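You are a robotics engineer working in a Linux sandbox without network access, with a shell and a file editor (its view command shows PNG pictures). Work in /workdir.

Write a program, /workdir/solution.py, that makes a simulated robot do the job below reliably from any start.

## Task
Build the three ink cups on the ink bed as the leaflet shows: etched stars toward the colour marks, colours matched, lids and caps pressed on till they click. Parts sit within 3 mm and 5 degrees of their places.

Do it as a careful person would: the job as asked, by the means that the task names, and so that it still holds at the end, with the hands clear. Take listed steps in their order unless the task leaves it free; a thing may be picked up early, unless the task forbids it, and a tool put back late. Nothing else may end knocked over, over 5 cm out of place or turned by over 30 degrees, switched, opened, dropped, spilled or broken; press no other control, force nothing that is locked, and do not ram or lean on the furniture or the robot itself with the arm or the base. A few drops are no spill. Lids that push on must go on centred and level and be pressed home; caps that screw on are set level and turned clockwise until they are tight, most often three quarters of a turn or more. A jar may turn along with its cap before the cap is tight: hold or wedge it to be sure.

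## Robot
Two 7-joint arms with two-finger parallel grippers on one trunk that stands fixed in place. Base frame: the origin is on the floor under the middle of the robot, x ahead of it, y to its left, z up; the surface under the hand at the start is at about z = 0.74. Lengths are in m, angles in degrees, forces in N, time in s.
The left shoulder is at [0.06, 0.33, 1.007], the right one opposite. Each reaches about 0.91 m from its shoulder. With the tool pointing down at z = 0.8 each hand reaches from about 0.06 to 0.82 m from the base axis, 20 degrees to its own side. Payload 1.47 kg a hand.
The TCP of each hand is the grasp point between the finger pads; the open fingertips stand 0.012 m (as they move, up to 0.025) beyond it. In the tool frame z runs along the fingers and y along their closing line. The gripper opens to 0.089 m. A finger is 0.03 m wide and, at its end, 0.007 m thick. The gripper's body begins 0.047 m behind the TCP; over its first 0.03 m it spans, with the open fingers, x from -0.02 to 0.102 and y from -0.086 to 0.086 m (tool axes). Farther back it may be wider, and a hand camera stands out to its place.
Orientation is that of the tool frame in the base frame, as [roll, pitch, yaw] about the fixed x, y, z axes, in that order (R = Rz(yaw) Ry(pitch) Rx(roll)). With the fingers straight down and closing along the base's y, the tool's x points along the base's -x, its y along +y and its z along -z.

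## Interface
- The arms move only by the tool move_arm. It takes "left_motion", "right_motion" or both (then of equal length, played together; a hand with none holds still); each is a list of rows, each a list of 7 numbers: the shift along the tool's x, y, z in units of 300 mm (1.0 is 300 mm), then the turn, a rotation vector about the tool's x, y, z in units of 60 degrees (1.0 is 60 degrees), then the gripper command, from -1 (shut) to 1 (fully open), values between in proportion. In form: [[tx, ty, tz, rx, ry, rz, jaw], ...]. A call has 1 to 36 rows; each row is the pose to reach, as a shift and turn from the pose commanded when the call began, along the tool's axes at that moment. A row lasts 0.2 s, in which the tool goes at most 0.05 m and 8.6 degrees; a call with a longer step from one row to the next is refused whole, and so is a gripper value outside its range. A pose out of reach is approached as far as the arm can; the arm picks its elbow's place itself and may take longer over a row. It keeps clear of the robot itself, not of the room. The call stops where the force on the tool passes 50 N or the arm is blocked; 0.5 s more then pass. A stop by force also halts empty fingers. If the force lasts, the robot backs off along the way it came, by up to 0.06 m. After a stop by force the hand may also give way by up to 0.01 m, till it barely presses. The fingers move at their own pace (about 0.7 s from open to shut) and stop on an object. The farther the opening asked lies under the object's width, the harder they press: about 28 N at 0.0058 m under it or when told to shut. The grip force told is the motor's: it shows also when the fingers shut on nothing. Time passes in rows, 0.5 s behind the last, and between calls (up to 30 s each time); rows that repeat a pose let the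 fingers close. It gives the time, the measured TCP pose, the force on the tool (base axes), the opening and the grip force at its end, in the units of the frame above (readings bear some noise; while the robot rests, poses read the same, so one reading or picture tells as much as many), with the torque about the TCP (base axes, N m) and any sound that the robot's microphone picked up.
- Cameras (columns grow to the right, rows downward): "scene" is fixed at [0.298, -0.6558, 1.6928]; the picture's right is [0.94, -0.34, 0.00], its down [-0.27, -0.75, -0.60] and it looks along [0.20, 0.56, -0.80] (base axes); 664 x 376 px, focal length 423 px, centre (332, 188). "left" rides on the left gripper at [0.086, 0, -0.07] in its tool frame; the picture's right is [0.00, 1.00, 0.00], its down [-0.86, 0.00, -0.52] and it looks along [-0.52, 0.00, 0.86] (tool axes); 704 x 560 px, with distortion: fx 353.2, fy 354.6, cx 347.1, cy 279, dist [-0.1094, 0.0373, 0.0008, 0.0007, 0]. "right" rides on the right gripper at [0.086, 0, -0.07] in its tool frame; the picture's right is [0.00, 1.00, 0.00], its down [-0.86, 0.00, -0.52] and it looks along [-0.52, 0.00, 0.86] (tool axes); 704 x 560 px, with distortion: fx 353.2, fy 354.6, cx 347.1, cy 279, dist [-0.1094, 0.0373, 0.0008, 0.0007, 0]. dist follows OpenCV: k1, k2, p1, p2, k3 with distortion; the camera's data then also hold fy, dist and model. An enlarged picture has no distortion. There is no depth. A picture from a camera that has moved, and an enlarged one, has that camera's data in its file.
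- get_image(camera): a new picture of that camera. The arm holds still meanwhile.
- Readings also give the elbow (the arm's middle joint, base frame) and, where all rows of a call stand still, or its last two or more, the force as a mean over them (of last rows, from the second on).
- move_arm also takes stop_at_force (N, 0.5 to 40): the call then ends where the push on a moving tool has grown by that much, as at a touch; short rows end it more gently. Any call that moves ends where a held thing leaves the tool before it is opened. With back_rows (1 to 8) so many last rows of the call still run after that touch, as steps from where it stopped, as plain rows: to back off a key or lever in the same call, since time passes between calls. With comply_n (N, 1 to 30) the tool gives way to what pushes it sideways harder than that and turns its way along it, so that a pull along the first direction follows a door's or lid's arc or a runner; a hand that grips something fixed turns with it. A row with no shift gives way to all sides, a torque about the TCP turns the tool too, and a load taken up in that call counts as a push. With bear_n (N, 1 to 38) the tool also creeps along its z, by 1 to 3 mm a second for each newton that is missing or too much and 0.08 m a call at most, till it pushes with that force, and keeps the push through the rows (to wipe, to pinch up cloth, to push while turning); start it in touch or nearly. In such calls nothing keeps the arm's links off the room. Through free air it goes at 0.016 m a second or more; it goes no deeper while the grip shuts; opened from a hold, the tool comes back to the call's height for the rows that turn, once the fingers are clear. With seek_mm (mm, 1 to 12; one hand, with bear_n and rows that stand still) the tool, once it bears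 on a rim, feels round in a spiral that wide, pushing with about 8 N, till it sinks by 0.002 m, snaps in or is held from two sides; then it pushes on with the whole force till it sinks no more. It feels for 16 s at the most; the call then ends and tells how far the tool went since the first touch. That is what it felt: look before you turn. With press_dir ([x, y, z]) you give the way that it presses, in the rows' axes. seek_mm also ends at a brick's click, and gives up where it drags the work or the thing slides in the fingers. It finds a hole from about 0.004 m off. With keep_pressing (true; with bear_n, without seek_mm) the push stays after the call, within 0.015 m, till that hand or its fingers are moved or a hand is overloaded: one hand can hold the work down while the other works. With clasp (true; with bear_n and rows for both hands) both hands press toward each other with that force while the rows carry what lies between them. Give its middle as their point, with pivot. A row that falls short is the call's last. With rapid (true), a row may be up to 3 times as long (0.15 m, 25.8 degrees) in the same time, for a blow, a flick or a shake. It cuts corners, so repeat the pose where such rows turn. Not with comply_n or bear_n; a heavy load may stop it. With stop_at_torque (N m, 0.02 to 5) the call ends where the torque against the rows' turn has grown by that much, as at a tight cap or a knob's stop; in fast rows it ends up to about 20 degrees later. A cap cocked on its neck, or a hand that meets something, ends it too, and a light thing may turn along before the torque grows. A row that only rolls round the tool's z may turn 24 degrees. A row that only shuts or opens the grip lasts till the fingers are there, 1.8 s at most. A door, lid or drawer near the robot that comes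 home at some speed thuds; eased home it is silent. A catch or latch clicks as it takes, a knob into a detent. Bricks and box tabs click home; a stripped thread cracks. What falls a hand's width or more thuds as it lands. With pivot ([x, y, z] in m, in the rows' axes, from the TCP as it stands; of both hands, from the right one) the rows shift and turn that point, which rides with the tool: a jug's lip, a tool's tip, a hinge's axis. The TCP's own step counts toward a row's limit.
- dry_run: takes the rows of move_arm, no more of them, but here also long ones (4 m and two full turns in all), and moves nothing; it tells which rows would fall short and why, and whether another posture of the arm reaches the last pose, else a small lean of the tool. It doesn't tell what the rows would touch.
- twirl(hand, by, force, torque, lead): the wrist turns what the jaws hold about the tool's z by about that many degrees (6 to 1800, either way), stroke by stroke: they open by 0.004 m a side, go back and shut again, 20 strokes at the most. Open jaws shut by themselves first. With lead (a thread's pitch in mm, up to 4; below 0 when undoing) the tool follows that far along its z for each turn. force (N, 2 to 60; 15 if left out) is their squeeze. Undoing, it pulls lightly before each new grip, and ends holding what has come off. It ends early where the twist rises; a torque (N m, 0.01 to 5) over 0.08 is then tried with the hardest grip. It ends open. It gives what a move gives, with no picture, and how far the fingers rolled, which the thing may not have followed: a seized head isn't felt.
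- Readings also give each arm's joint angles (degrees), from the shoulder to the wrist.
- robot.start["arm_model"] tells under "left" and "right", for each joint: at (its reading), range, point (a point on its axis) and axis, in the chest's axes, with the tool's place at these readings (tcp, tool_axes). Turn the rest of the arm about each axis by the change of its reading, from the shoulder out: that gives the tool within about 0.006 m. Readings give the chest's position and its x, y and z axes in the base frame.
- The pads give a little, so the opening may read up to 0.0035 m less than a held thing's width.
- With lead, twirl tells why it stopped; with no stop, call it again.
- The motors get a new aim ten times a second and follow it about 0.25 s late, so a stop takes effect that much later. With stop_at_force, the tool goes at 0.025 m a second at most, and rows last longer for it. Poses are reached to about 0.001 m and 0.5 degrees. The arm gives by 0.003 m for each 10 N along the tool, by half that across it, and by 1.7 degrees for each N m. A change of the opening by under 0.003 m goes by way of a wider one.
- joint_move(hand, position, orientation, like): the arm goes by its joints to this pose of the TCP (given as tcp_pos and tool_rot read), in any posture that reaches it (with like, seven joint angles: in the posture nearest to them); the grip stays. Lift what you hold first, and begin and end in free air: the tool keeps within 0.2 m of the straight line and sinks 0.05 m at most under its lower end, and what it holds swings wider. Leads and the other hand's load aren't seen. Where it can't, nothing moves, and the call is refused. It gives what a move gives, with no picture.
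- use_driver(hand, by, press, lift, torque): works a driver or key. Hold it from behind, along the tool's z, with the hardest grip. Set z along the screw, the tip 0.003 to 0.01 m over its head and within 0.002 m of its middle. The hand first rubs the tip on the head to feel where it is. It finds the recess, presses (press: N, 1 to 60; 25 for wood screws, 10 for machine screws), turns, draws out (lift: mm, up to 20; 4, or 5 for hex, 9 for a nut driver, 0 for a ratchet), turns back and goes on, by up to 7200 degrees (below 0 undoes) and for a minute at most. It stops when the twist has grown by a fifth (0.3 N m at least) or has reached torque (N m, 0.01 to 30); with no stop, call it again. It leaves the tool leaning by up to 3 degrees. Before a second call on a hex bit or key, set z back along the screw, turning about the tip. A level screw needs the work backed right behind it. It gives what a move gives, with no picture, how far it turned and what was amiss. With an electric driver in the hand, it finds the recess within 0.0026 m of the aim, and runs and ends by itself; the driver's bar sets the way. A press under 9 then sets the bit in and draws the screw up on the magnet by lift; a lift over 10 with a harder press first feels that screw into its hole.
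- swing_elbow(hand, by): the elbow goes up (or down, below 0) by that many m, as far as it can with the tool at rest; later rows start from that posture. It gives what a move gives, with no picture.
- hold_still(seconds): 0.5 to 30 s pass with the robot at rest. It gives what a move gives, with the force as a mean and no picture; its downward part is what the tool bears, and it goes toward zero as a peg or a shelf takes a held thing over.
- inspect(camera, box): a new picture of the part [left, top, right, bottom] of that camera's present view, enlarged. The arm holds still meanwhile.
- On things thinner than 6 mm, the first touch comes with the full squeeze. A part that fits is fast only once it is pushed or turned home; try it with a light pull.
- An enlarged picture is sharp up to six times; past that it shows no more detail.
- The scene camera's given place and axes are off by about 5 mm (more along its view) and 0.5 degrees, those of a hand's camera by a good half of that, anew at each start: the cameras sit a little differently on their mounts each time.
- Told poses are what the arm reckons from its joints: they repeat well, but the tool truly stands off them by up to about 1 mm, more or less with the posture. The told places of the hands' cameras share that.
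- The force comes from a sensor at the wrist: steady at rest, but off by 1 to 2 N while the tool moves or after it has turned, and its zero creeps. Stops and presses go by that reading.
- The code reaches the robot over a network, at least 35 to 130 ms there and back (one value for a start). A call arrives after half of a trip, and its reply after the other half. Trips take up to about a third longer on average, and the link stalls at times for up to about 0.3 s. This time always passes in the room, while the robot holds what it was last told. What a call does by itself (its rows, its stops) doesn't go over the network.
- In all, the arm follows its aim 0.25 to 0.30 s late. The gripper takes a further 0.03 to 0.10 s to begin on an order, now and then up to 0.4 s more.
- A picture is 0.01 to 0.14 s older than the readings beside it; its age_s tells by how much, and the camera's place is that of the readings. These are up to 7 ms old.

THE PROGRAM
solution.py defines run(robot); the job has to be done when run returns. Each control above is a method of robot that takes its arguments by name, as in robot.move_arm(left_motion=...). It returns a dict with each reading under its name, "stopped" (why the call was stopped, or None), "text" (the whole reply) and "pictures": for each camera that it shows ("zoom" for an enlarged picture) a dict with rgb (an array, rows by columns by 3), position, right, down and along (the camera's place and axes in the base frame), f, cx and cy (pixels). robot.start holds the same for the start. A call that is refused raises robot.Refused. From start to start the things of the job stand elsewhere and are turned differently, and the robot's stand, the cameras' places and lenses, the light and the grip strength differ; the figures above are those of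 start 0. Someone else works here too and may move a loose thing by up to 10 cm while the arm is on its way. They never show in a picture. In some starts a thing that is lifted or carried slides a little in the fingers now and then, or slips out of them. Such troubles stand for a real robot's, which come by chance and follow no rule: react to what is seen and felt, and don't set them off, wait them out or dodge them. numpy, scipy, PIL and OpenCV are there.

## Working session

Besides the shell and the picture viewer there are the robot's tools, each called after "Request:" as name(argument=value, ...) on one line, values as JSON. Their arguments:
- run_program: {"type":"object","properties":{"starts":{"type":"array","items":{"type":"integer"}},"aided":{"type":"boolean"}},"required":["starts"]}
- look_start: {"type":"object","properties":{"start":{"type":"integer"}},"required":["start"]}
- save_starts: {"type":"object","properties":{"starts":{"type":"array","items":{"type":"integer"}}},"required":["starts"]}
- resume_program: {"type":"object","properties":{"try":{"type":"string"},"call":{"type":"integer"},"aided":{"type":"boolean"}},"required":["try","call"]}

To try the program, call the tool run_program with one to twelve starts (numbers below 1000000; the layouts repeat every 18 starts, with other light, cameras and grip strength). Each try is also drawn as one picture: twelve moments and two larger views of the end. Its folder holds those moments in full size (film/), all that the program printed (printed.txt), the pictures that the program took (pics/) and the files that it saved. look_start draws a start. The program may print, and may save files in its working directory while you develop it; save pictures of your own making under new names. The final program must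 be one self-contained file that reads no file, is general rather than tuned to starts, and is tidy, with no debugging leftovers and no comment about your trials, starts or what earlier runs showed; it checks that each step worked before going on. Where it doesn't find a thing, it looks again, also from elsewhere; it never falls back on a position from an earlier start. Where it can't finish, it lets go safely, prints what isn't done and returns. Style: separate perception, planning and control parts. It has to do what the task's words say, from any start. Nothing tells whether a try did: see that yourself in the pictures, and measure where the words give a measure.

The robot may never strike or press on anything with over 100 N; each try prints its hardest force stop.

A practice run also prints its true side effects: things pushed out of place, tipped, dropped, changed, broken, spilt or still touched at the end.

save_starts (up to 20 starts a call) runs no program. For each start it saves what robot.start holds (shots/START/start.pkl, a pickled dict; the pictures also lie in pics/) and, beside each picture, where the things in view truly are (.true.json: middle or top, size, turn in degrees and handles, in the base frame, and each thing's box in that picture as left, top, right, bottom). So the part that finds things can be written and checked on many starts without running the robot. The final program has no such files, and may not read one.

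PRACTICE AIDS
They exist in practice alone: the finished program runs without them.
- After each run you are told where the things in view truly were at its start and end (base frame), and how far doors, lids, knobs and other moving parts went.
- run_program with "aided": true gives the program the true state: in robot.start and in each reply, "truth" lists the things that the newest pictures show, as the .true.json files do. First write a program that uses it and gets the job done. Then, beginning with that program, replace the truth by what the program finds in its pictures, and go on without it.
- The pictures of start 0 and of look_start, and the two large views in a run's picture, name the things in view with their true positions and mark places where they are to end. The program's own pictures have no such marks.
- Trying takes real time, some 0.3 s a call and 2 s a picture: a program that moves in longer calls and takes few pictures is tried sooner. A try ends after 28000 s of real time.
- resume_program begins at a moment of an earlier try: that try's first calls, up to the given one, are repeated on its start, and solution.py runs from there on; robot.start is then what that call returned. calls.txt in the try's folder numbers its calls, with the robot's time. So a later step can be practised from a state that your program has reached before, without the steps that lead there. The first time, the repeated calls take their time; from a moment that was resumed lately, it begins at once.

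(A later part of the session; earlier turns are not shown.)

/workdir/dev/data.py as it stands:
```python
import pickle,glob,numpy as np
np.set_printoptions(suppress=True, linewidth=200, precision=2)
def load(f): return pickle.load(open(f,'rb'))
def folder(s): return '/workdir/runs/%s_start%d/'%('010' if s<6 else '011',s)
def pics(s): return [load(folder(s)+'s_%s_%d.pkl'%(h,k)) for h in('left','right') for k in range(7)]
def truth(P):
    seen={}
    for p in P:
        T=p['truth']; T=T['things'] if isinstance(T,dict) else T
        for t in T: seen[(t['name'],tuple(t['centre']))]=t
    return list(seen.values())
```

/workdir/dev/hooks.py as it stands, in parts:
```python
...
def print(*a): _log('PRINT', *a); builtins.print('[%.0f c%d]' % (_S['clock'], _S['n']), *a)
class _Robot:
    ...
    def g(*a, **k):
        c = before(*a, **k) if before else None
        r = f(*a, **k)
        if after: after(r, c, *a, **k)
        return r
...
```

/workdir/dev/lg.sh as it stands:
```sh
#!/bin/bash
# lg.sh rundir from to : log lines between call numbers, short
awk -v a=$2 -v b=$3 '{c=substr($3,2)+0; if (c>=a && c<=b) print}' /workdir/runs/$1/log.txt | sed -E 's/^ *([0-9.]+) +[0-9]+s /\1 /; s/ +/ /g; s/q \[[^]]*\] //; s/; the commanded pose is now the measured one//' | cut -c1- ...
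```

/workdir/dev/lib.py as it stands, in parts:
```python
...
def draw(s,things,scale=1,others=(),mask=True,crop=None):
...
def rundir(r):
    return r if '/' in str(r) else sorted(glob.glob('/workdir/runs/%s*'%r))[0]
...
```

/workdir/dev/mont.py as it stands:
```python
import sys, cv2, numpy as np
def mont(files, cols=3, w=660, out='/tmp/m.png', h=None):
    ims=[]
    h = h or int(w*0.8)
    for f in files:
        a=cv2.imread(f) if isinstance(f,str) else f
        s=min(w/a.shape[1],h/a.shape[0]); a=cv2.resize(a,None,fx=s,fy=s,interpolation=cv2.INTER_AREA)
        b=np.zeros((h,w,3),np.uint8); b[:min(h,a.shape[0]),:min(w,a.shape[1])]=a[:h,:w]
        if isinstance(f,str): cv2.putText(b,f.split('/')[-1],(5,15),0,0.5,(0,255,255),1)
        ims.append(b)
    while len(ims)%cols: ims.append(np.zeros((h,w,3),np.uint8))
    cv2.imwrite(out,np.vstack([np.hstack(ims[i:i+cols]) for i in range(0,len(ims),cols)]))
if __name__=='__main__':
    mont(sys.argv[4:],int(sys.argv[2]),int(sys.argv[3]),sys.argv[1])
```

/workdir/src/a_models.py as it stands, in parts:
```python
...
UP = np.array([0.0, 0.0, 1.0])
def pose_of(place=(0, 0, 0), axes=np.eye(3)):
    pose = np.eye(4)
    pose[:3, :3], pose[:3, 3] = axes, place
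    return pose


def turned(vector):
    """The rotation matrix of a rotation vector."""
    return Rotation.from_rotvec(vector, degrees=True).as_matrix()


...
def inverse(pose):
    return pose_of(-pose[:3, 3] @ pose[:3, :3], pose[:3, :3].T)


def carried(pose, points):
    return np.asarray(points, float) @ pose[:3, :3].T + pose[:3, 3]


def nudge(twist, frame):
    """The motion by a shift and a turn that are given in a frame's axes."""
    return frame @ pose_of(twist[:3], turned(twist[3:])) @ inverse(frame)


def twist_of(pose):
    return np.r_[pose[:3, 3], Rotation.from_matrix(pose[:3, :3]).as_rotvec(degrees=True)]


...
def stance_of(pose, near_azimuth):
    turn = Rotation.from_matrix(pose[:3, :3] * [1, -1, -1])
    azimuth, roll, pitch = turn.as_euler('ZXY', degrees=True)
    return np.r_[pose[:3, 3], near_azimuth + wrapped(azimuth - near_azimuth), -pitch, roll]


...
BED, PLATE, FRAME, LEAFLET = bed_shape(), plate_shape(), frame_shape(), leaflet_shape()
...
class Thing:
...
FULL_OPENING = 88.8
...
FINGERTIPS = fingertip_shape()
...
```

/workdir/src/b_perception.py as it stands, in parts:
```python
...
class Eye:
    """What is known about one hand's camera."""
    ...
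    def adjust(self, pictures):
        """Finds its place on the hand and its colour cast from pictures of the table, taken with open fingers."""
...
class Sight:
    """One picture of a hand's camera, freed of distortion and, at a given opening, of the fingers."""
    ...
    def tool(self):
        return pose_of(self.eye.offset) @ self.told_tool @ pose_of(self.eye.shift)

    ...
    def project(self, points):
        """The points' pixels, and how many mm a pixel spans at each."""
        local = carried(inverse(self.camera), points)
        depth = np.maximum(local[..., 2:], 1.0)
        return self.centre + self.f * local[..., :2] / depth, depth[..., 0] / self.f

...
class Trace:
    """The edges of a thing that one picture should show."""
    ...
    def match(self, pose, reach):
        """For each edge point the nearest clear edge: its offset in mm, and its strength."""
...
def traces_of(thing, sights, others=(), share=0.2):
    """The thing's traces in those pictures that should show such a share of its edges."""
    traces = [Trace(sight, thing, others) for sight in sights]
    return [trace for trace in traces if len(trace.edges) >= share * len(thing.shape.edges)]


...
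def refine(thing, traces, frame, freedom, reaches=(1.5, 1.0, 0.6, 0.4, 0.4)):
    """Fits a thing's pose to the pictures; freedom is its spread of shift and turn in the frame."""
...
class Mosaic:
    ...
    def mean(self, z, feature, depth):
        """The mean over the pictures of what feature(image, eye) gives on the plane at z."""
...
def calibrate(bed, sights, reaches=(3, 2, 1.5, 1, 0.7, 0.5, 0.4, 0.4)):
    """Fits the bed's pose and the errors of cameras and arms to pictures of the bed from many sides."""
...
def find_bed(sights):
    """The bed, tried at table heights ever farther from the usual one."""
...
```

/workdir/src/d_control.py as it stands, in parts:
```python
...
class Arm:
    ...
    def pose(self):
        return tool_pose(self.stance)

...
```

```bash
cd /workdir; for r in runs/022_start* runs/021_start*; do echo $r; grep -E " bed \[| mount " $r/log.txt | sed -E 's/^ *([0-9.]+) +[0-9]+s c[0-9]+//; s/\[\(.*//; s/ +/ /g' | cut -c1-170; done; cat dev/t17.py | head -40; cat dev/rel3.py
```

```text
runs/022_start11
 bed [649.4 0.2 755. -0. 0. 0. ] ['red', 'blue', 'yellow'] 
 left mount [-2.7 -0.8 0.6 0.4 -0.2 -0. ] shift [-0.6 0.1 0.6] offset [-0. 0. 0.3]
 right mount [-0.7 2.5 -2.2 -0. -0.3 -0.3] shift [-0. -1.3 0.6] offset [ 0. -0. -0.3]
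runs/022_start12
 bed [650.3 1.1 754.9 0. 0. 0. ] ['red', 'blue', 'yellow'] 
 left mount [ 4.3 -0.7 -6.2 0.2 -0.2 0.2] shift [-0.3 0.3 0.8] offset [ 0.1 -0. 0.2]
 right mount [ 1.9 0.2 -1.9 0.1 -0.1 -0.1] shift [-1.2 1. 0.6] offset [-0.1 0. -0.2]
runs/022_start13
 bed [649.2 -0.3 755. 0. 0. -0. ] ['red', 'blue', 'yellow'] 
 left mount [-0.7 -0. -3.5 -0.1 -0.1 0. ] shift [-0.2 -0.1 1. ] offset [-0. -0.4 0.1]
 right mount [ 2.2 1.7 -2.1 -0.1 -0.1 0. ] shift [ 0. -0.6 1. ] offset [ 0. 0.4 -0.1]
runs/022_start14
 bed [650. 0.4 754.3 0. 0. -0. ] ['red', 'blue', 'yellow'] 
 left mount [-0.8 1. 1.4 -0.4 0.3 0.1] shift [-0.9 0.1 1.5] offset [ 0.4 -0.7 0.1]
 right mount [ 3.1 -0.4 -4.7 -0.2 -0.1 -0.2] shift [-1.5 0.9 0.9] offset [-0.4 0.7 -0.1]
runs/022_start3
 bed [649.8 99.2 755.1 0. 0. 0. ] ['red', 'blue', 'yellow'] 
 left mount [ 3. -0.3 -3.1 0.2 0. -0.3] shift [-0.5 -0.4 1.1] offset [ 0.2 -0.2 0.2]
 right mount [ 2.5 2.1 2.5 0.1 -0.2 -0.1] shift [-0.8 -0.8 0.3] offset [-0.2 0.2 -0.2]
runs/022_start5
 bed [ 649.2 -100.1 755.1 -0. 0. 0. ] ['red', 'blue', 'yellow'] 
 left mount [ 1.6 -2.7 -2.7 0.2 -0. -0.3] shift [-0.1 0.4 0.7] offset [-0.6 0.2 -0.1]
 right mount [ 2.3 -1.1 -8.8 0.2 -0. 0.1] shift [0.3 0.7 0.9] offset [ 0.6 -0.2 0.1]
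runs/022_start7
 bed [649.4 0.2 754.7 0. 0. 0. ] ['red', 'blue', 'yellow'] 
 left mount [ 5. 1. -4.8 0.1 -0.2 0.2] shift [-0.1 0. 0.9] offset [-0.2 -0.2 0. ]
 right mount [-0. -0.4 -4.6 -0.2 -0.1 0. ] shift [ 0.3 -0.1 0.6] offset [ 0.2 0.2 -0. ]
runs/022_start9
 bed [648. -99.7 753.8 -0. 0. 0. ] ['red', 'blue', 'yellow'] 
 left mount [ 2.3 -2.2 -6.9 -0. 0.2 -0.1] shift [-0.6 0.1 1.7] offset [-0.9 -0.1 -0.2]
 right mount [-1.1 -0.6 -0.4 -0.2 0.1 0.1] shift [0. 0.3 0.4] offset [0.9 0.1 0.2]
runs/021_start0
 bed [650.3 0.4 755.3 -0. 0. 0.1] ['red', 'blue', 'yellow'] 
 left mount [-0.6 1.4 -3.8 -0. -0.2 -0.2] shift [-0.7 0.5 1. ] offset [0. 0.5 0.1]
 right mount [ 0. 1.8 0.9 -0.1 -0.4 -0.3] shift [-1. 0.6 0.5] offset [-0. -0.5 -0.1]
runs/021_start1
 bed [700. -0.9 755.5 -0. 0. -0.1] ['red', 'blue', 'yellow'] 
 left mount [ 2.8 2.9 -3.7 -0. 0.2 0. ] shift [-0.9 -0.4 0.2] offset [0.6 0. 0.3]
 right mount [ 1. 3.7 3.5 0. -0.2 -0.2] shift [-0.9 -1. -0.3] offset [-0.6 -0. -0.3]
runs/021_start10
 bed [650.4 -0. 755.3 -0. 0. -0. ] ['red', 'blue', 'yellow'] 
 left mount [-2. -1.8 -0.2 -0.2 0.2 -0.3] shift [-1.4 0.3 0.4] offset [0.4 0.2 0.4]
 right mount [ 0.9 -4.4 1.2 -0.1 -0.4 0.3] shift [-1.6 0.7 -0.2] offset [-0.4 -0.2 -0.4]
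runs/021_start12
 bed [650.3 1.1 755.1 0. 0. 0. ] ['red', 'blue', 'yellow'] 
 left mount [ 4.3 -0.7 -6.2 0.2 -0.2 0.3] shift [-0.6 0.4 0.9] offset [ 0.1 -0.1 0.4]
 right mount [ 1.9 0.2 -1.9 0.1 -0.2 -0.2] shift [-0.9 1. 0.3] offset [-0.1 0.1 -0.3]
runs/021_start2
 bed [ 649.9 -100.5 755.3 0. 0. 0. ] ['red', 'blue', 'yellow'] 
 left mount [ 5.6 -0.9 -8.4 0. 0.3 0.2] shift [-0.3 0.1 0. ] offset [-0.1 -0.3 0.1]
 right mount [-1.3 -2.5 3.3 0.2 -0.1 0.2] shift [-0.6 -0.7 0.2] offset [ 0.1 0.3 -0.1]
runs/021_start3
 bed [649.7 99.2 755. 0. 0. -0. ] ['red', 'blue', 'yellow'] 
 left mount [ 3. -0.3 -3. 0.2 0. -0.3] shift [-0.6 -0.3 1.2] offset [ 0.2 -0.2 0.1]
 right mount [ 2.5 2.2 2.5 0.1 -0.2 -0.1] shift [-0.9 -0.8 0.4] offset [-0.2 0.2 -0.1]
runs/021_start5
 bed [ 649.2 -100.1 755.1 -0. 0. -0. ] ['red', 'blue', 'yellow'] 
 left mount [ 1.6 -2.7 -2.7 0.2 -0. -0.2] shift [-0.1 0.3 0.8] offset [-0.5 0.2 -0. ]
 right mount [ 2.3 -1.1 -8.8 0.2 0. 0.2] shift [0.2 0.6 0.9] offset [ 0.5 -0.2 0. ]
runs/021_start7
 bed [649.4 0.3 754.9 0. 0. 0.1] ['red', 'blue', 'yellow'] 
 left mount [ 5. 1. -4.7 0.1 -0.1 0.2] shift [-0.1 0.1 0.8] offset [-0.3 0. 0.1]
 right mount [-0. -0.4 -4.6 -0.2 -0.1 -0. ] shift [ 0.3 -0.4 0.4] offset [ 0.3 -0. -0.1]
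from rel import *
for n in (36,38,41,44):
  s,load,things,d=P('021_start10',n); w=world_of(things,d); T=s.tool
  if not load: continue
  print(n,load,'true',true_of(load,d),'nom',load.middle, 'tool',stance_of(T,0))
  for dr in (np.zeros(6),np.array([-1.7,-0.9,-1.5,-0.2,0.4,0.1])):
    s.correction=np.eye(4); s.correction=tool_pose(stance_of(T,0)+dr)@inverse(T)
    w.anchor(s,[load]); tr=Trace(s,w.bed,things[1:]+[load]); print('  ',stance_of(s.tool,0)-stance_of(T,0),len(tr.edges)/len(BED.edges),tr.match(w.bed.pose,0.4)[3].mean())
from rel import *
STEPS=[st for stage in leaflet_steps() for st in stage]
def nominal(things,d):
    w=world_of(things,d); w.seated={(BED,None):w.bed}
    for st in STEPS:
        if st.base_key not in w.seated: continue
        seat=w.seat_of(st)
        for t in things:
            if t.built and t.shape is st.shape and gap(t.pose,seat)<15: w.add_to_work(t,st)
    return w
def one(run):
    out=[]; L=open(rundir(run)+'/log.txt').read().split('\n'); done=set()
    for i,l in enumerate(L):
        if '  insert [' not in l: continue
        n=[int(x.split()[-1]) for x in L[:i] if 'picture' in x][-1]
        s,load,things,d=P(run,n); w=nominal(things,d)
        if not fit_held(load,s,6,9): continue
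        st=min([st for st in STEPS if st.shape is load.shape and st.base_key in w.seated],key=lambda st:gap(w.seat_of(st),load.pose))
        if st in done: continue
        done.add(st)
        th=true_of(load,d); b=w.seated[st.base_key]
        tb=np.r_[np.round(w.bed.pose[:2,3]/50)*50,756]-b.pose[:3,3]+b.middle if b.shape is BED else true_of(b,d)
        if th is None or tb is None: continue
        t0=time.time(); seat=w.seat_shown(st,s,load); dt=time.time()-t0
        A=turned(stance_of(s.tool,0)[3]*UP); sh=(seat-w.seat_of(st))[:3,3]
        e=((load.middle-b.middle-sh)-(th-tb))@A; e0=((load.middle-b.middle)-(th-tb))@A
        out.append((load.shape.name,run[-2:],{'shown':e,'blind':e0},n,dt))
    return out
if __name__=='__main__':
    runs=[r.split('/')[-1] for p in sys.argv[1:] for r in sorted(glob.glob('/workdir/runs/%s*'%p))]
    R=sum(Pool(2).map(one,runs),[])
    for key in (0,1,None):
        for k in dict.fromkeys(r[key] for r in R) if key is not None else ['all']:
            S=[r for r in R if key is None or r[key]==k]
            print('%-6s %3d'%(k,len(S)),' | '.join('%s %s±%s'%(v,*[f([r[2][v] for r in S],0).round(1) for f in (np.mean,np.std)]) for v in S[0][2]).replace('  ',' '))
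    print([(r[0],r[1],r[3],r[2]['shown'].round(1)) for r in R if abs(r[2]['shown'][:2]).max()>1.4], np.mean([r[4] for r in R]))
```

```bash
cd /workdir/dev; cat > t18.py <<'E'
from lib import *
np.set_printoptions(suppress=True,precision=2,linewidth=200)
def raw(run,n):
    d=pickle.load(open('%s/p%03d.pkl'%(rundir(run),n),'rb')); d['rgb']=cv2.imdecode(d['rgb'],1); return d
def survey(run):
    D=[]
    for n in range(1,40):
        d=raw(run,n)
        if d['things']: break
        D.append(d)
    eyes={}
    for h in ('left','right'):
        Q=[d for d in D if d['hand']==h]; eyes[h]=Eye(Q[0]['eye']['told_mount']); eyes[h].adjust(Q[:6])
    S=[Sight(d,eyes[d['hand']],FULL_OPENING) for d in D]
    return D,S,eyes
if __name__=='__main__':
    D,S,eyes=survey(sys.argv[1])
    for h,e in eyes.items(): print(h,twist_of(e.mount@inverse(e.told_mount)))
    bed=find_bed(S[:12]); print(twist_of(bed.pose),bed.score)
    calibrate(bed,S); print(twist_of(bed.pose))
    for h,e in eyes.items(): print(h,twist_of(e.mount@inverse(e.told_mount)),e.shift,e.offset)
    for k,s in enumerate(S):
        tr=traces_of(bed,[s])
        if tr:
            b=Thing(BED,bed.pose); refine(b,tr,pose_of(bed.pose[:3,3]),(3,3,3,.001,.001,1)); 
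            print(k+1,D[k]['hand'],stance_of(s.tool,0).round(),len(tr[0].edges),'%.2f'%tr[0].match(bed.pose,0.4)[3].mean(),'%.2f'%b.score,twist_of(b.pose)-twist_of(bed.pose))
    ims=[]
    for h,e in eyes.items():
        Q=[d for d in D if d['hand']==h][:6]
        st=Sight(dict(Q[0], rgb=np.median([p['rgb'] for p in Q],0)),e); f=Thing(FINGERTIPS,st.tool@pose_of(-e.shift*0)); ims.append(draw(st,[f],2.5,crop=40))
    mont(ims,1,1400,'/tmp/m.png')
E
python3 t18.py 022_start9
```

```text
left [ 2.34 -2.15 -6.84  0.   -0.   -0.  ]
right [-1.06 -0.56 -0.44 -0.    0.    0.  ]
[646.62 -99.28 755.99   0.    -0.    -0.27] 0.5703656506503691
[648.05 -99.68 753.76  -0.     0.     0.04]
left [ 2.31 -2.16 -6.85 -0.04  0.22 -0.15] [-0.63  0.13  1.71] [-0.89 -0.15 -0.18]
right [-1.06 -0.56 -0.44 -0.16  0.12  0.14] [0.02 0.27 0.38] [0.89 0.15 0.19]
2 left [380. 130. 953.  -0.  31.   0.] 208 0.94 0.94 [ 0.53 -0.35 -0.73 -0.    0.    0.01]
3 left [561. 131. 953.  -0.  31.   0.] 328 0.88 0.92 [-0.22 -0.23 -0.18  0.    0.   -0.02]
4 left [740. 130. 953.  -0.  31.   0.] 150 0.79 0.92 [-0.79 -1.03 -1.12 -0.   -0.   -0.02]
7 right [ 381. -420.  955.    0.   31.    0.] 119 0.86 0.89 [ 0.09  0.39 -0.32  0.    0.   -0.04]
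8 right [ 382. -131.  955.   -0.   31.   -0.] 248 0.88 0.93 [ 0.3  -0.38 -0.19 -0.    0.    0.02]
9 right [ 562. -129.  955.   -0.   31.   -0.] 391 0.91 0.93 [-0.01 -0.07 -0.56 -0.    0.   -0.04]
10 right [ 741. -129.  955.   -0.   31.    0.] 320 0.90 0.92 [-0.34 -0.   -0.56  0.    0.    0.04]
12 right [ 562. -420.  955.   -0.   31.    0.] 188 0.61 0.94 [-0.05  0.97  0.85  0.    0.   -0.07]
13 left [655. -34. 894.  60.   8.   0.] 348 0.91 0.93 [ 0.07  0.29 -0.01  0.    0.    0.05]
14 left [663. -55. 894. -20.   8.  -0.] 390 0.82 0.87 [ 0.51  0.07  0.58 -0.    0.    0.01]
15 left [ 646.  -50.  895. -100.   15.   -0.] 358 0.92 0.94 [ 0.14  0.06  0.3  -0.    0.    0.02]
18 right [ 655. -164.  895.  -60.    8.    0.] 349 0.87 0.90 [ 0.07 -0.22 -0.11 -0.    0.   -0.06]
19 right [ 662. -143.  896.   20.    8.    0.] 390 0.77 0.85 [-0.21  0.34  0.27  0.    0.    0.03]
20 right [ 646. -148.  897.  100.   15.    0.] 355 0.92 0.94 [0.03 0.1  0.29 0.   0.   0.03]
```

View /tmp/m.png

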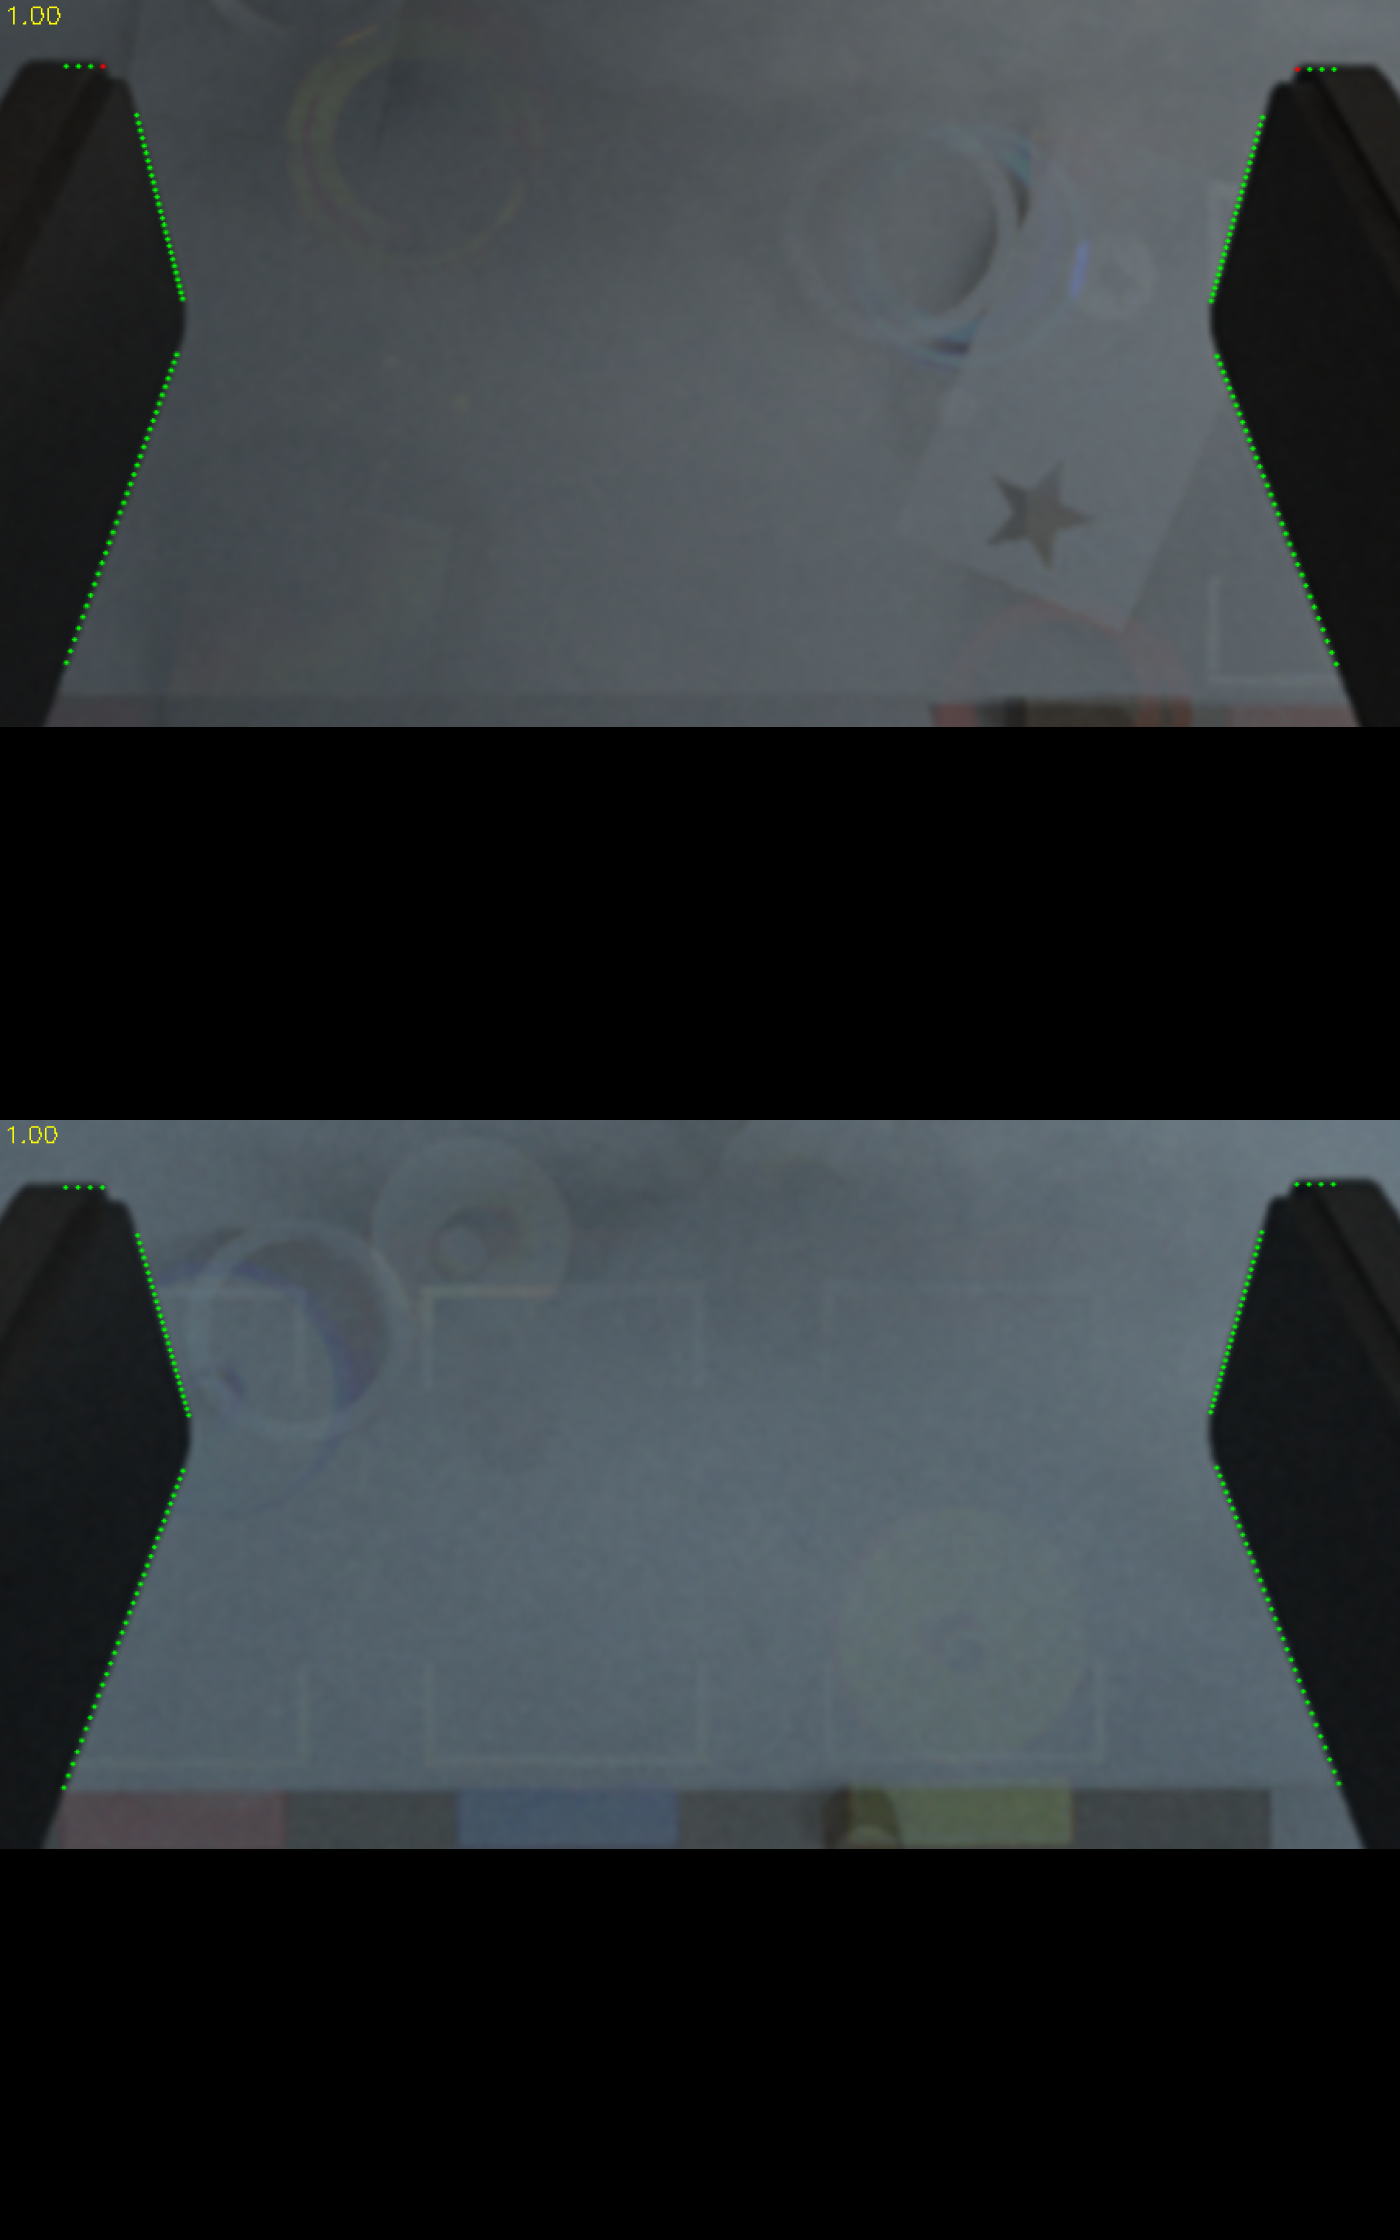

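```bash
cd /workdir/dev; cat > t19.py <<'E'
from t18 import *
import re
from multiprocessing import Pool
def joints_at(run):
    out={}; last={}
    for l in open(rundir(run)+'/log.txt'):
        m=re.search(r'c\d+ +([lr]) \d+ .* q \[([^]]*)\]',l)
        if m: last[m.group(1)]=np.array(m.group(2).split(),float)
        m=re.search(r'picture (\d+)',l)
        if m: out[int(m.group(1))]=dict(last)
    return out
def obs(tr,pose):
    pts,nrm,off,w=tr.match(pose,0.4); pix,sc=tr.sight.project(pts)
    ok=w>0.25
    return tr.edges[ok,:3],(pix+nrm*(off/sc)[:,None]-tr.sight.centre)[ok],nrm[ok],w[ok]
def one(run):
    D,S,eyes=survey(run); J=joints_at(run); fing={}
    for h,e in eyes.items():
        Q=[d for d in D if d['hand']==h][:6]
        st=Sight(dict(Q[0], rgb=np.median([p['rgb'] for p in Q],0)),e); f=Thing(FINGERTIPS,st.tool); tr=[Trace(st,f)]
        refine(f,tr,st.camera,(3,3,3,1,1,1),(0.8,0.6,0.4))
        fing[h]=obs(tr[0],f.pose)+(st.f,e.told_mount,e.mount,[d['width'] for d in Q])
    bed=find_bed(S[:12]); calibrate(bed,S); V=[]
    for k,s in enumerate(S):
        tr=traces_of(bed,[s])
        if tr:
            b=Thing(BED,bed.pose); refine(b,tr,pose_of(bed.pose[:3,3]),(3,3,3,.3,.3,1))
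            V.append((D[k]['hand'],s.told_tool,J[k+1][D[k]['hand'][0]],obs(tr[0],b.pose)))
    return run,dict(fing=fing,views=V,bed=bed.pose)
if __name__=='__main__':
    runs=['022_start%d'%k for k in (3,5,7,9,11,12,13,14)]+['021_start%d'%k for k in (0,1,2,10)]
    pickle.dump(dict(Pool(2).map(one,runs)),open('cal.pkl','wb'))
E
time python3 t19.py; python3 - <<'E'
import pickle,glob
f=glob.glob('/workdir/shots/*/start.pkl')[0]; d=pickle.load(open(f,'rb')); print(f, d['arm_model']['left'].keys()); print(d['arm_model']['left'])
E
```

```text
/workdir/shots/3/start.pkl dict_keys(['at', 'range', 'point', 'axis', 'slides', 'tcp', 'tool_axes'])
{'at': [35.89, -27.5, -16.93, 129.19, -7.9, 77.4, -157.55], 'range': [[-175.0, 175.0], [-116.0, 118.0], [-175.0, 175.0], [-3.0, 181.0], [-175.0, 175.0], [-95.0, 178.0], [-175.0, 175.0]], 'point': [[0.06, 0.33, 0.0], [0.06, 0.33, 0.0], [-0.0496, 0.4093, 0.2599], [-0.0046, 0.3956, 0.2831], [0.3238, 0.271, 0.2833], [0.3238, 0.271, 0.2833], [0.394, 0.2419, 0.1863]], 'axis': [[0.0, 0.0, -1.0], [0.5862, 0.8102, 0.0], [0.3741, -0.2707, -0.887], [0.3515, 0.9265, -0.1345], [-0.9015, 0.3737, 0.2182], [0.3829, 0.9238, -0.0002], [0.0002, 0.0002, 1.0]], 'slides': [False, False, False, False, False, False, False], 'tcp': [0.3939, 0.2419, 0.0365], 'tool_axes': [[-1.0, 0.001, 0.0002], [0.001, 1.0, -0.0002], [-0.0002, -0.0002, -1.0]]}
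real	0m24.834s
user	0m47.068s
sys	0m0.914s
```

```bash
cd /workdir/dev; cat > t20.py <<'E'
from lib import *
from scipy.optimize import least_squares
np.set_printoptions(suppress=True,precision=2,linewidth=220)
C=pickle.load(open('cal.pkl','rb')); AM=pickle.load(open('/workdir/shots/3/start.pkl','rb'))['arm_model']
def axes_at(h,q):
    m=AM[h]; T=np.eye(4); out=[]
    for p,a,d in zip(m['point'],m['axis'],np.array(q)-m['at']):
        p=1000*np.array(p)+(0,0,1007); a=np.array(a)
        out.append((carried(T,p),T[:3,:3]@a)); T=T@nudge(np.r_[0,0,0,a*d],pose_of(p))
    return out
def resid(cam,f,o,dc=0):
    pts,pix,nrm,w=o; L=carried(inverse(cam),pts); return ((f*L[:,:2]/L[:,2:]+dc-pix)*nrm).sum(1)*np.sqrt(w)
def solve(run,sig):
    c=C[run]; names=[('bed',4)]+[(h+k,n) for h in ('left','right') for k,n in (('mount',6),('f',1),('c',2),('shift',3),('rot',3),('offset',3),('q',7),('sag',1))]
    S=np.concatenate([np.broadcast_to(sig.get(k.replace('left','').replace('right',''),0),n) for k,n in names]).astype(float); idx=np.flatnonzero(S>0)
    AX=[axes_at(v[0],v[2]) for v in c['views']]
    def unpack(x):
        z=np.zeros(len(S)); z[idx]=x*S[idx]; return dict(zip([k for k,_ in names],np.split(z,np.cumsum([n for _,n in names])[:-1])))
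    def F(x,parts=False):
        p=unpack(x); bed=nudge(np.r_[p['bed'][:3],0,0,p['bed'][3]],c['bed'])@c['bed']; R=[]; RF=[]; M={}
        for h,fg in c['fing'].items():
            M[h]=fg[5]@pose_of(p[h+'mount'][:3],turned(p[h+'mount'][3:])),fg[4]*(1+p[h+'f'][0]/100)
            RF.append(resid(*M[h],fg[:4],p[h+'c']))
        for (h,T,q,o),ax in zip(c['views'],AX):
            tw=sum(np.r_[np.radians(d)*np.cross(a,T[:3,3]-pp),a*d] for (pp,a),d in zip(ax,p[h+'q']))
            T=pose_of(p[h+'offset']-p[h+'sag']*UP*(T[0,3]-560)/300)@nudge(tw,pose_of(T[:3,3]))@T@pose_of(p[h+'shift'],turned(p[h+'rot']))
            R.append(resid(inverse(bed)@T@M[h][0],M[h][1],o,p[h+'c']))
        if parts: return p,bed,np.sqrt(np.mean(np.concatenate(R)**2)),np.sqrt(np.mean(np.concatenate(RF)**2))
        return np.concatenate([np.concatenate(R)/1.5,np.concatenate(RF)/0.7,x])
    r=least_squares(F,np.zeros(len(idx)),max_nfev=6); return F(r.x,True)
base=dict(bed=50,mount=[4,4,4,.3,.3,.3])
opts={'mount':base,'cur':dict(base,shift=1,offset=.7),'f':dict(base,f=1),'cur+f':dict(base,shift=1,offset=.7,f=1),'q':dict(base,q=.06),'q+f':dict(base,q=.06,f=1),'q+f+shift':dict(base,q=.06,f=1,shift=1,offset=.7)}
def job(k):
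    out=[solve(r,opts[k]) for r in C]; E=np.array([twist_of(o[1])[:3]-np.r_[np.round(o[1][:2,3]/50)*50,756] for o in out])
    return '%-10s rms %.3f fing %.3f bed err %s +- %s'%(k,np.mean([o[2] for o in out]),np.mean([o[3] for o in out]),E.mean(0),E.std(0))+''.join('\n     %s %s +- %s'%(n,*[g([o[0][h+n] for o in out for h in ('left','right')],0) for g in (np.mean,np.std)]) for n in opts[k] if n!='bed')
if __name__=='__main__':
    from multiprocessing import Pool
    for s in Pool(2).map(job,sys.argv[1:] or opts): print(s)
E
time OMP_NUM_THREADS=1 python3 t20.py
```

```text
mount      rms 0.628 fing 0.372 bed err [-0.28 -0.   -0.52] +- [0.64 0.52 0.38]
     mount [-0.11  0.11 -2.38 -0.09  0.03 -0.05] +- [1.9  1.84 3.79 0.26 0.25 0.21]
cur        rms 0.399 fing 0.243 bed err [-0.29 -0.   -1.51] +- [0.64 0.52 0.58]
     mount [-0.04  0.03 -2.49 -0.09 -0.   -0.03] +- [1.82 1.74 3.72 0.19 0.2  0.19]
     shift [-0.57  0.09  1.18] +- [0.6  0.61 0.79]
     offset [ 0. -0.  0.] +- [0.42 0.35 0.51]
f          rms 0.580 fing 0.307 bed err [-0.32 -0.   -1.39] +- [0.64 0.53 0.61]
     mount [-0.13  0.06 -3.37 -0.08  0.03 -0.05] +- [1.97 1.84 3.65 0.26 0.27 0.21]
     f [0.79] +- [0.46]
cur+f      rms 0.381 fing 0.222 bed err [-0.29 -0.   -1.81] +- [0.63 0.53 0.56]
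     mount [-0.05 -0.01 -3.02 -0.12  0.   -0.03] +- [1.84 1.74 3.8  0.2  0.19 0.19]
     shift [-0.25  0.09  0.95] +- [0.67 0.59 0.97]
     offset [0. 0. 0.] +- [0.42 0.34 0.52]
     f [0.48] +- [0.7]
q          rms 0.422 fing 0.281 bed err [-0.39  0.14 -0.12] +- [0.95 1.17 0.33]
     mount [-0.09 -0.02 -2.39 -0.15  0.02 -0.03] +- [2.08 1.78 3.78 0.23 0.29 0.17]
     q [ 0.01 -0.    0.01 -0.05 -0.04  0.05  0.03] +- [0.06 0.05 0.05 0.06 0.07 0.07 0.04]
q+f        rms 0.387 fing 0.233 bed err [-0.39  0.14 -1.18] +- [0.92 1.54 0.63]
     mount [-0.12 -0.02 -3.3  -0.13  0.03 -0.04] +- [2.08 1.79 3.54 0.22 0.29 0.17]
     q [-0.   -0.01  0.01 -0.03 -0.    0.01  0.01] +- [0.07 0.04 0.06 0.05 0.05 0.07 0.03]
     f [0.74] +- [0.57]
q+f+shift  rms 0.351 fing 0.203 bed err [-0.28 -0.19 -1.42] +- [0.6  0.53 0.32]
     mount [-0.02 -0.06 -3.26 -0.15 -0.01 -0.02] +- [1.82 1.72 3.67 0.19 0.19 0.17]
     q [ 0.   -0.01  0.01 -0.02 -0.   -0.    0.01] +- [0.02 0.04 0.04 0.03 0.03 0.04 0.03]
     f [0.71] +- [0.36]
     shift [-0.    0.11  0.41] +- [0.5  0.59 0.63]
     offset [-0.  0.  0.] +- [0.19 0.19 0.39]
real	0m26.000s
user	0m46.972s
sys	0m0.234s
```

```bash
cd /workdir; grep -n "insert \[" runs/022_start9/log.txt | head -3 | cut -c1-80; dev/lg.sh 022_start9 55 80 260 | grep -v picture | head -50
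```

```text
85: 135.6  171s c69   insert [ 646.3 -186.1  777.2    0.     0.1   -0. ]
97: 166.3  213s c77   insert [ 646.2 -186.3  776.6   -0.2    0.3   -0.1]
109: 208.6  267s c85   insert [ 644.3 -186.5  774.7   -0.1    4.2   -0.1]
106.8 c55 l 7 {'stop_at_force': 4.0} [477. 330.1 762.2 -23.2 -0. 0.2] dev [ 0.1 -0.3 0.1] w67.8 F [ 0.2 -0.3 0.1] e1272 dt2.1 
108.4 c56 l 1 [477.1 330.1 762.3 -23.2 -0. 0.2] dev [ 0.2 -0.3 0.2] w56.0 F [-1.9 -0.7 3.3] e1271 dt1.6 
111.3 c57 l 11 [520.5 100.4 846.3 30. 0.2 0. ] dev [ 0.5 0.1 -0.6] w56.0 F [ 0.5 -0.7 -4.5] e1259 dt2.9 err [-1.8 0.2 -2. ] tilt 0
111.3 c58 held plate True 0.88 [ 1.2 -0. 0. -0. 0.3 0. ]
113.4 c59 l 6 [519.3 100.5 775.5 30. -0.5 0. ] dev [ 0.1 0.7 -0.6] w56.0 F [ 0.2 -0.2 -4.2] e1233 dt2.1 err [-0.9 0.4 -1.8] tilt 1
115.5 c60 l 6 {'stop_at_force': 4.0} [520.1 99.3 762.7 30. -0.2 0. ] dev [ 0.9 -0.5 4.6] w56.0 F [ 0.5 -0.3 -2.7] e1226 dt2.1 STOP err [-1.1 0.4 -1.6] tilt 0
116.5 c61 l 1 [519.3 99.6 762.7 30. -0.2 0. ] dev [ 0. -0.3 0. ] w67.5 F [-0.2 -0.4 -0.1] e1227 dt1.0 
116.5 c61 take plate [520.9 99.8 737.8] right cost 1.0 pick [520.9 99.8 761.9 30. -0. 0. ] put [ 648.1 -187.7 777.9 0. -0. -0. ] 
121.2 c62 l 19 [348.6 428.3 999.5 0.1 9.9 0. ] dev [-1.2 -0.5 -0.5] w67.5 F [-0.2 -0.6 -0.4] e1150 dt4.7 
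126.4 c63 r 22 [519.4 99.2 845.1 30. -0.1 -0.1] dev [-1.4 -0.6 -1.8] w67.8 F [-0.1 0.3 -0.1] e1170 dt5.2 
126.4 c64 seen plate [520.9 99.8 737.8] 0.90 0.1 [-0.4 0.4]
128.4 c65 r 6 [519.7 100.3 782.2 30. -0.1 -0.1] dev [-0.8 0.1 -1.4] w67.8 F [-0.2 0.5 0. ] e1147 dt2.0 
130.5 c66 r 7 {'stop_at_force': 4.0} [520.5 100.5 764.1 30. -0.1 -0.1] dev [ 0. 0.3 -0. ] w67.8 F [-0.1 -0.1 -0.1] e1139 dt2.1 
132.2 c67 r 1 [520.8 100.1 764. 29.9 -0.1 -0.1] dev [ 0.3 -0.1 -0.1] w56.0 F [-1.6 -0.2 2.8] e1139 dt1.7 
135.6 c68 r 13 [ 648.5 -188. 863. -0. 0.1 -0.3] dev [ 0.4 -0.3 0.1] w56.0 F [-0.2 -0.1 -4.4] e1183 dt3.4 err [-1.7 -0.1 0. ] tilt 0
135.6 c69 held plate True 0.90 [ 2.6 -0. -0.6 0. -0.1 -0. ]
135.6 c69 seat [ 0.6 1.6 0. -0. -0. -0. ]
135.6 c69 insert [ 646.3 -186.1 777.2 0. 0.1 -0. ]
137.7 c70 r 6 [ 646.8 -185.6 792.3 0.1 0.1 -0.3] dev [0.5 0.4 0.1] w56.0 F [ 0.1 -0.2 -4.4] e1156 dt2.1 err [ 1.2 0.3 -0.1] tilt 0
139.0 c71 r 3 {'stop_at_force': 4.0} [ 646.4 -185.3 784.1 0.1 0.2 0.2] dev [0.1 0.7 0.1] w56.0 F [-0.1 0. -4.1] e1154 dt1.3 err [0.8 0.8 0.7] tilt 0
140.2 c72 r 4 {'stop_at_force': 4.0} [ 646.3 -186.1 783.7 0.1 0.1 0. ] dev [0. 0.7 9.5] w56.0 F [-0.2 -0.2 -2.6] e1156 dt1.2 STOP err [ 1.7 -0.1 0.3] tilt 0
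142.5 c73 r 8 {'bear_n': 5} [ 646.3 -185.8 783.7 0. 0.2 0.2] dev [-0. 0.2 0. ] w56.0 F [-0.3 -0.4 0. ] e1156 dt2.3 err [0.7 0.3 0.3] tilt 0
147.8 c74 r 3 {'bear_n': 7, 'seek_mm': 3} [ 656. -181.5 783.7 0.9 0.3 0.1] dev [9.7 4.3 0. ] w56.0 F [1.7 0.1 1.9] e1149 dt5.3 ['the right tool went since the first touch: [0.0092, 0.0043, -0.0001]'] err [1.5 0.6 0.3] tilt 0
164.7 c75 r 3 {'bear_n': 7, 'seek_mm': 4} [ 657. -183. 783.1 1. 0.3 0.1] dev [ 1. -1.5 -0.6] w56.0 F [-1.8 1.8 4.1] e1146 dt16.9 ['the right tool went since the first touch: [0.0012, -0.0012, -0.0004]'] err [ 1.5 0.1 -0.3] tilt 0
164.7 c75 INSERTED plate False off [10.7 3. 5.9 1. 0.2 0.1] lean 0 (6.5, 6.0) dt 29.1
166.3 c76 r 5 [ 646. -187.5 859.8 -0.1 -0.1 0. ] dev [-0.2 -1.5 -2.4] w56.0 F [ 0.1 0.1 -4.2] e1179 dt1.6 err [ 1.3 0.5 -0.6] tilt 0
166.3 c77 held plate True 0.92 [ 0. 0. -0.6 0. -0.3 -0.1]
166.3 c77 seat [ 0.6 1.3 0. -0. -0. -0.1]
166.3 c77 insert [ 646.2 -186.3 776.6 -0.2 0.3 -0.1]
168.4 c78 r 6 [ 646.8 -186. 790.2 -0.2 0.2 -0.2] dev [ 0.6 0.3 -1.3] w56.0 F [ 0.1 0.1 -4.1] e1154 dt2.1 err [ 1.3 -0.1 0.4] tilt 0
169.7 c79 r 3 {'stop_at_force': 4.0} [ 646.8 -187. 783.3 -0.2 0.2 -0.3] dev [ 0.6 -0.7 -0. ] w56.0 F [ 0. -0.2 -4.3] e1151 dt1.3 err [ 1.3 -0.1 0.5] tilt 0
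170.8 c80 r 4 {'stop_at_force': 4.0} [ 646.7 -187. 783. -0.2 0. -0.1] dev [ 1.1 -1.4 9.5] w56.0 F [ 0.2 0. -1.9] e1151 dt1.1 STOP err [ 1.1 -0. 0.2] tilt 0
```

```bash
cd /workdir; cat dev/exp.py dev/e2.py | head -120
```

```text
# ---- experiment base ----
np.set_printoptions(suppress=True, linewidth=220, precision=1)
class X:
    def __init__(s, robot, hand, az):
        s.r, s.h, s.az = robot, hand, az; s.note(robot.start); s.aim = s.st; s.op = s.w; s.n = 0
    def note(s, rep):
        s.rep = rep
        axes = Rotation.from_euler('xyz', rep[s.h + '_tool_rot'], degrees=True).as_matrix()
        s.st = stance_of(pose_of(1000 * np.array(rep[s.h + '_tcp_pos']), axes), s.az); s.w = 1000 * rep[s.h + '_grip_width']; s.az = s.st[3]
    def send(s, path, tag='', name=None, **o):
        st = inverse(tool_pose(s.aim)); jaw = float(np.clip(2 * s.op / FULL_OPENING - 1, -1, 1))
        rep = s.r.move_arm(**{s.h + '_motion': [[*(twist_of(st @ tool_pose(p)) / np.repeat((300, 60), 3)).tolist(), jaw] for p in path]}, **o)
        s.aim = path[-1]; s.az = s.aim[3]; s.note(rep)
        if rep['stopped'] or 'bear_n' in o: s.aim = s.st
        tr = [(np.round(1000 * np.array(x['centre'])).astype(int).tolist(), x.get('tilt')) for x in rep.get('truth') or [] if x['name'] == s.name]
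        print(tag, s.st, 'w%.1f' % s.w, 'F', np.array(rep[s.h + '_contact_force']), 'T', np.round(rep[s.h + '_wrist_torque'], 2).tolist(), str(rep['stopped'] or '')[:70], rep.get('heard') or '', tr)
    def go(s, st, tag="", step=30, ang=8, **o):
        p = between([s.aim, np.array(st, float)], step, ang)[1:] + ([] if o else [np.array(st, float)])
        for k in range(0, len(p), 36): s.send(p[k:k + 36], tag, **o)
    def by(s, d, tag='', **o): s.go(s.aim + np.r_[d, np.zeros(6 - len(d))], tag, **o)
    def grip(s, w): s.op = w; s.send([s.aim], 'grip')
    def pic(s, cam=None):
        s.rep = s.r.get_image(camera=cam or s.h); p = s.rep["pictures"][cam or s.h]; s.n += 1; cv2.imwrite("x%02d.png" % s.n, np.asarray(p["rgb"])[:, :, ::-1])
    def _old(s, cam=None):
        p = s.r.get_image(camera=cam or s.h)['pictures'][cam or s.h]; s.n += 1; cv2.imwrite('x%02d.png' % s.n, np.asarray(p['rgb'])[:, :, ::-1])
def entry_of(az, lean, roll, y, opening, floor):
    hold = pinch(np.array([RIB_X, y, 5.0]), RIB_WIDTH, az, lean)
    entry = nudge(np.r_[0, 0, 0, roll, 0, 0], upright(RIB_X, y, 14, az)) @ hold
    lowest = carried(entry, np.vstack(finger_pieces(opening)[:2]))[:, 2].min()
    return entry @ pose_of((0, 0, (floor - lowest) / entry[2, 2]))
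def run(robot):
    x = X(robot, 'right', 170); x.name = 'cup frame'; x.quiet = True
    import builtins; log = open('log.txt', 'w', buffering=1)
    global print
    print = lambda *a: builtins.print(*a, file=log)
    l = X(robot, 'left', -170); l.name = ''; l.go([350, 430, 1000, 0, 10, 0])
    x.go([640, -200, 960, 0, 25, 0]); x.go([700, -200, 920, 60, 15, -10]); x.op = 18
    for roll, lean, y in ((18,0,0),(36,0,0),(36,20,0),(45,10,0),(45,0,0),(36,0,30),(27,10,30),(36,10,30),(45,0,60)):
        x.go([740, -200, 900, 90, 10, -20]); x.pic()
        t = [t for t in x.rep['truth'] if t['name'] == x.name]
        if not t or t[0].get('tilt', 0) > 2: break
        t = t[0]; yaw = [v for k, v in t.items() if k in ('yaw', 'turn', 'turned')][0]
        T = upright(1000 * t['centre'][0], 1000 * t['centre'][1], 740, yaw + 90)
        p = stance_of(T @ entry_of(90, lean, -roll, -y, 18, 2.0), 90)
        print('== roll', roll, 'lean', lean, 'y', y, p)
        x.op = 18; x.go(shifted(p, [-6, 0, 45])); x.go(shifted(p, [0, 0, 20])); x.go(shifted(p, [0, 0, -3]), 'touch', step=2.5, stop_at_force=3)
        x.grip(0); p0 = x.aim
        x.by([0, 0, 45], 'lift', step=10)
        a = x.aim; x.go(np.r_[735, a[1], 885, a[3], a[4], 0], 'level')
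        x.by([-60, 0, 0, -30], 'shake'); x.by([60, 0, 0, 30], 'shake')
        if x.w < 3: print('LOST'); continue
        x.go(a); x.go(shifted(p0, [0, 0, 0]), 'down', step=4, stop_at_force=4); x.grip(18); x.by([-4, 0, 40])
```

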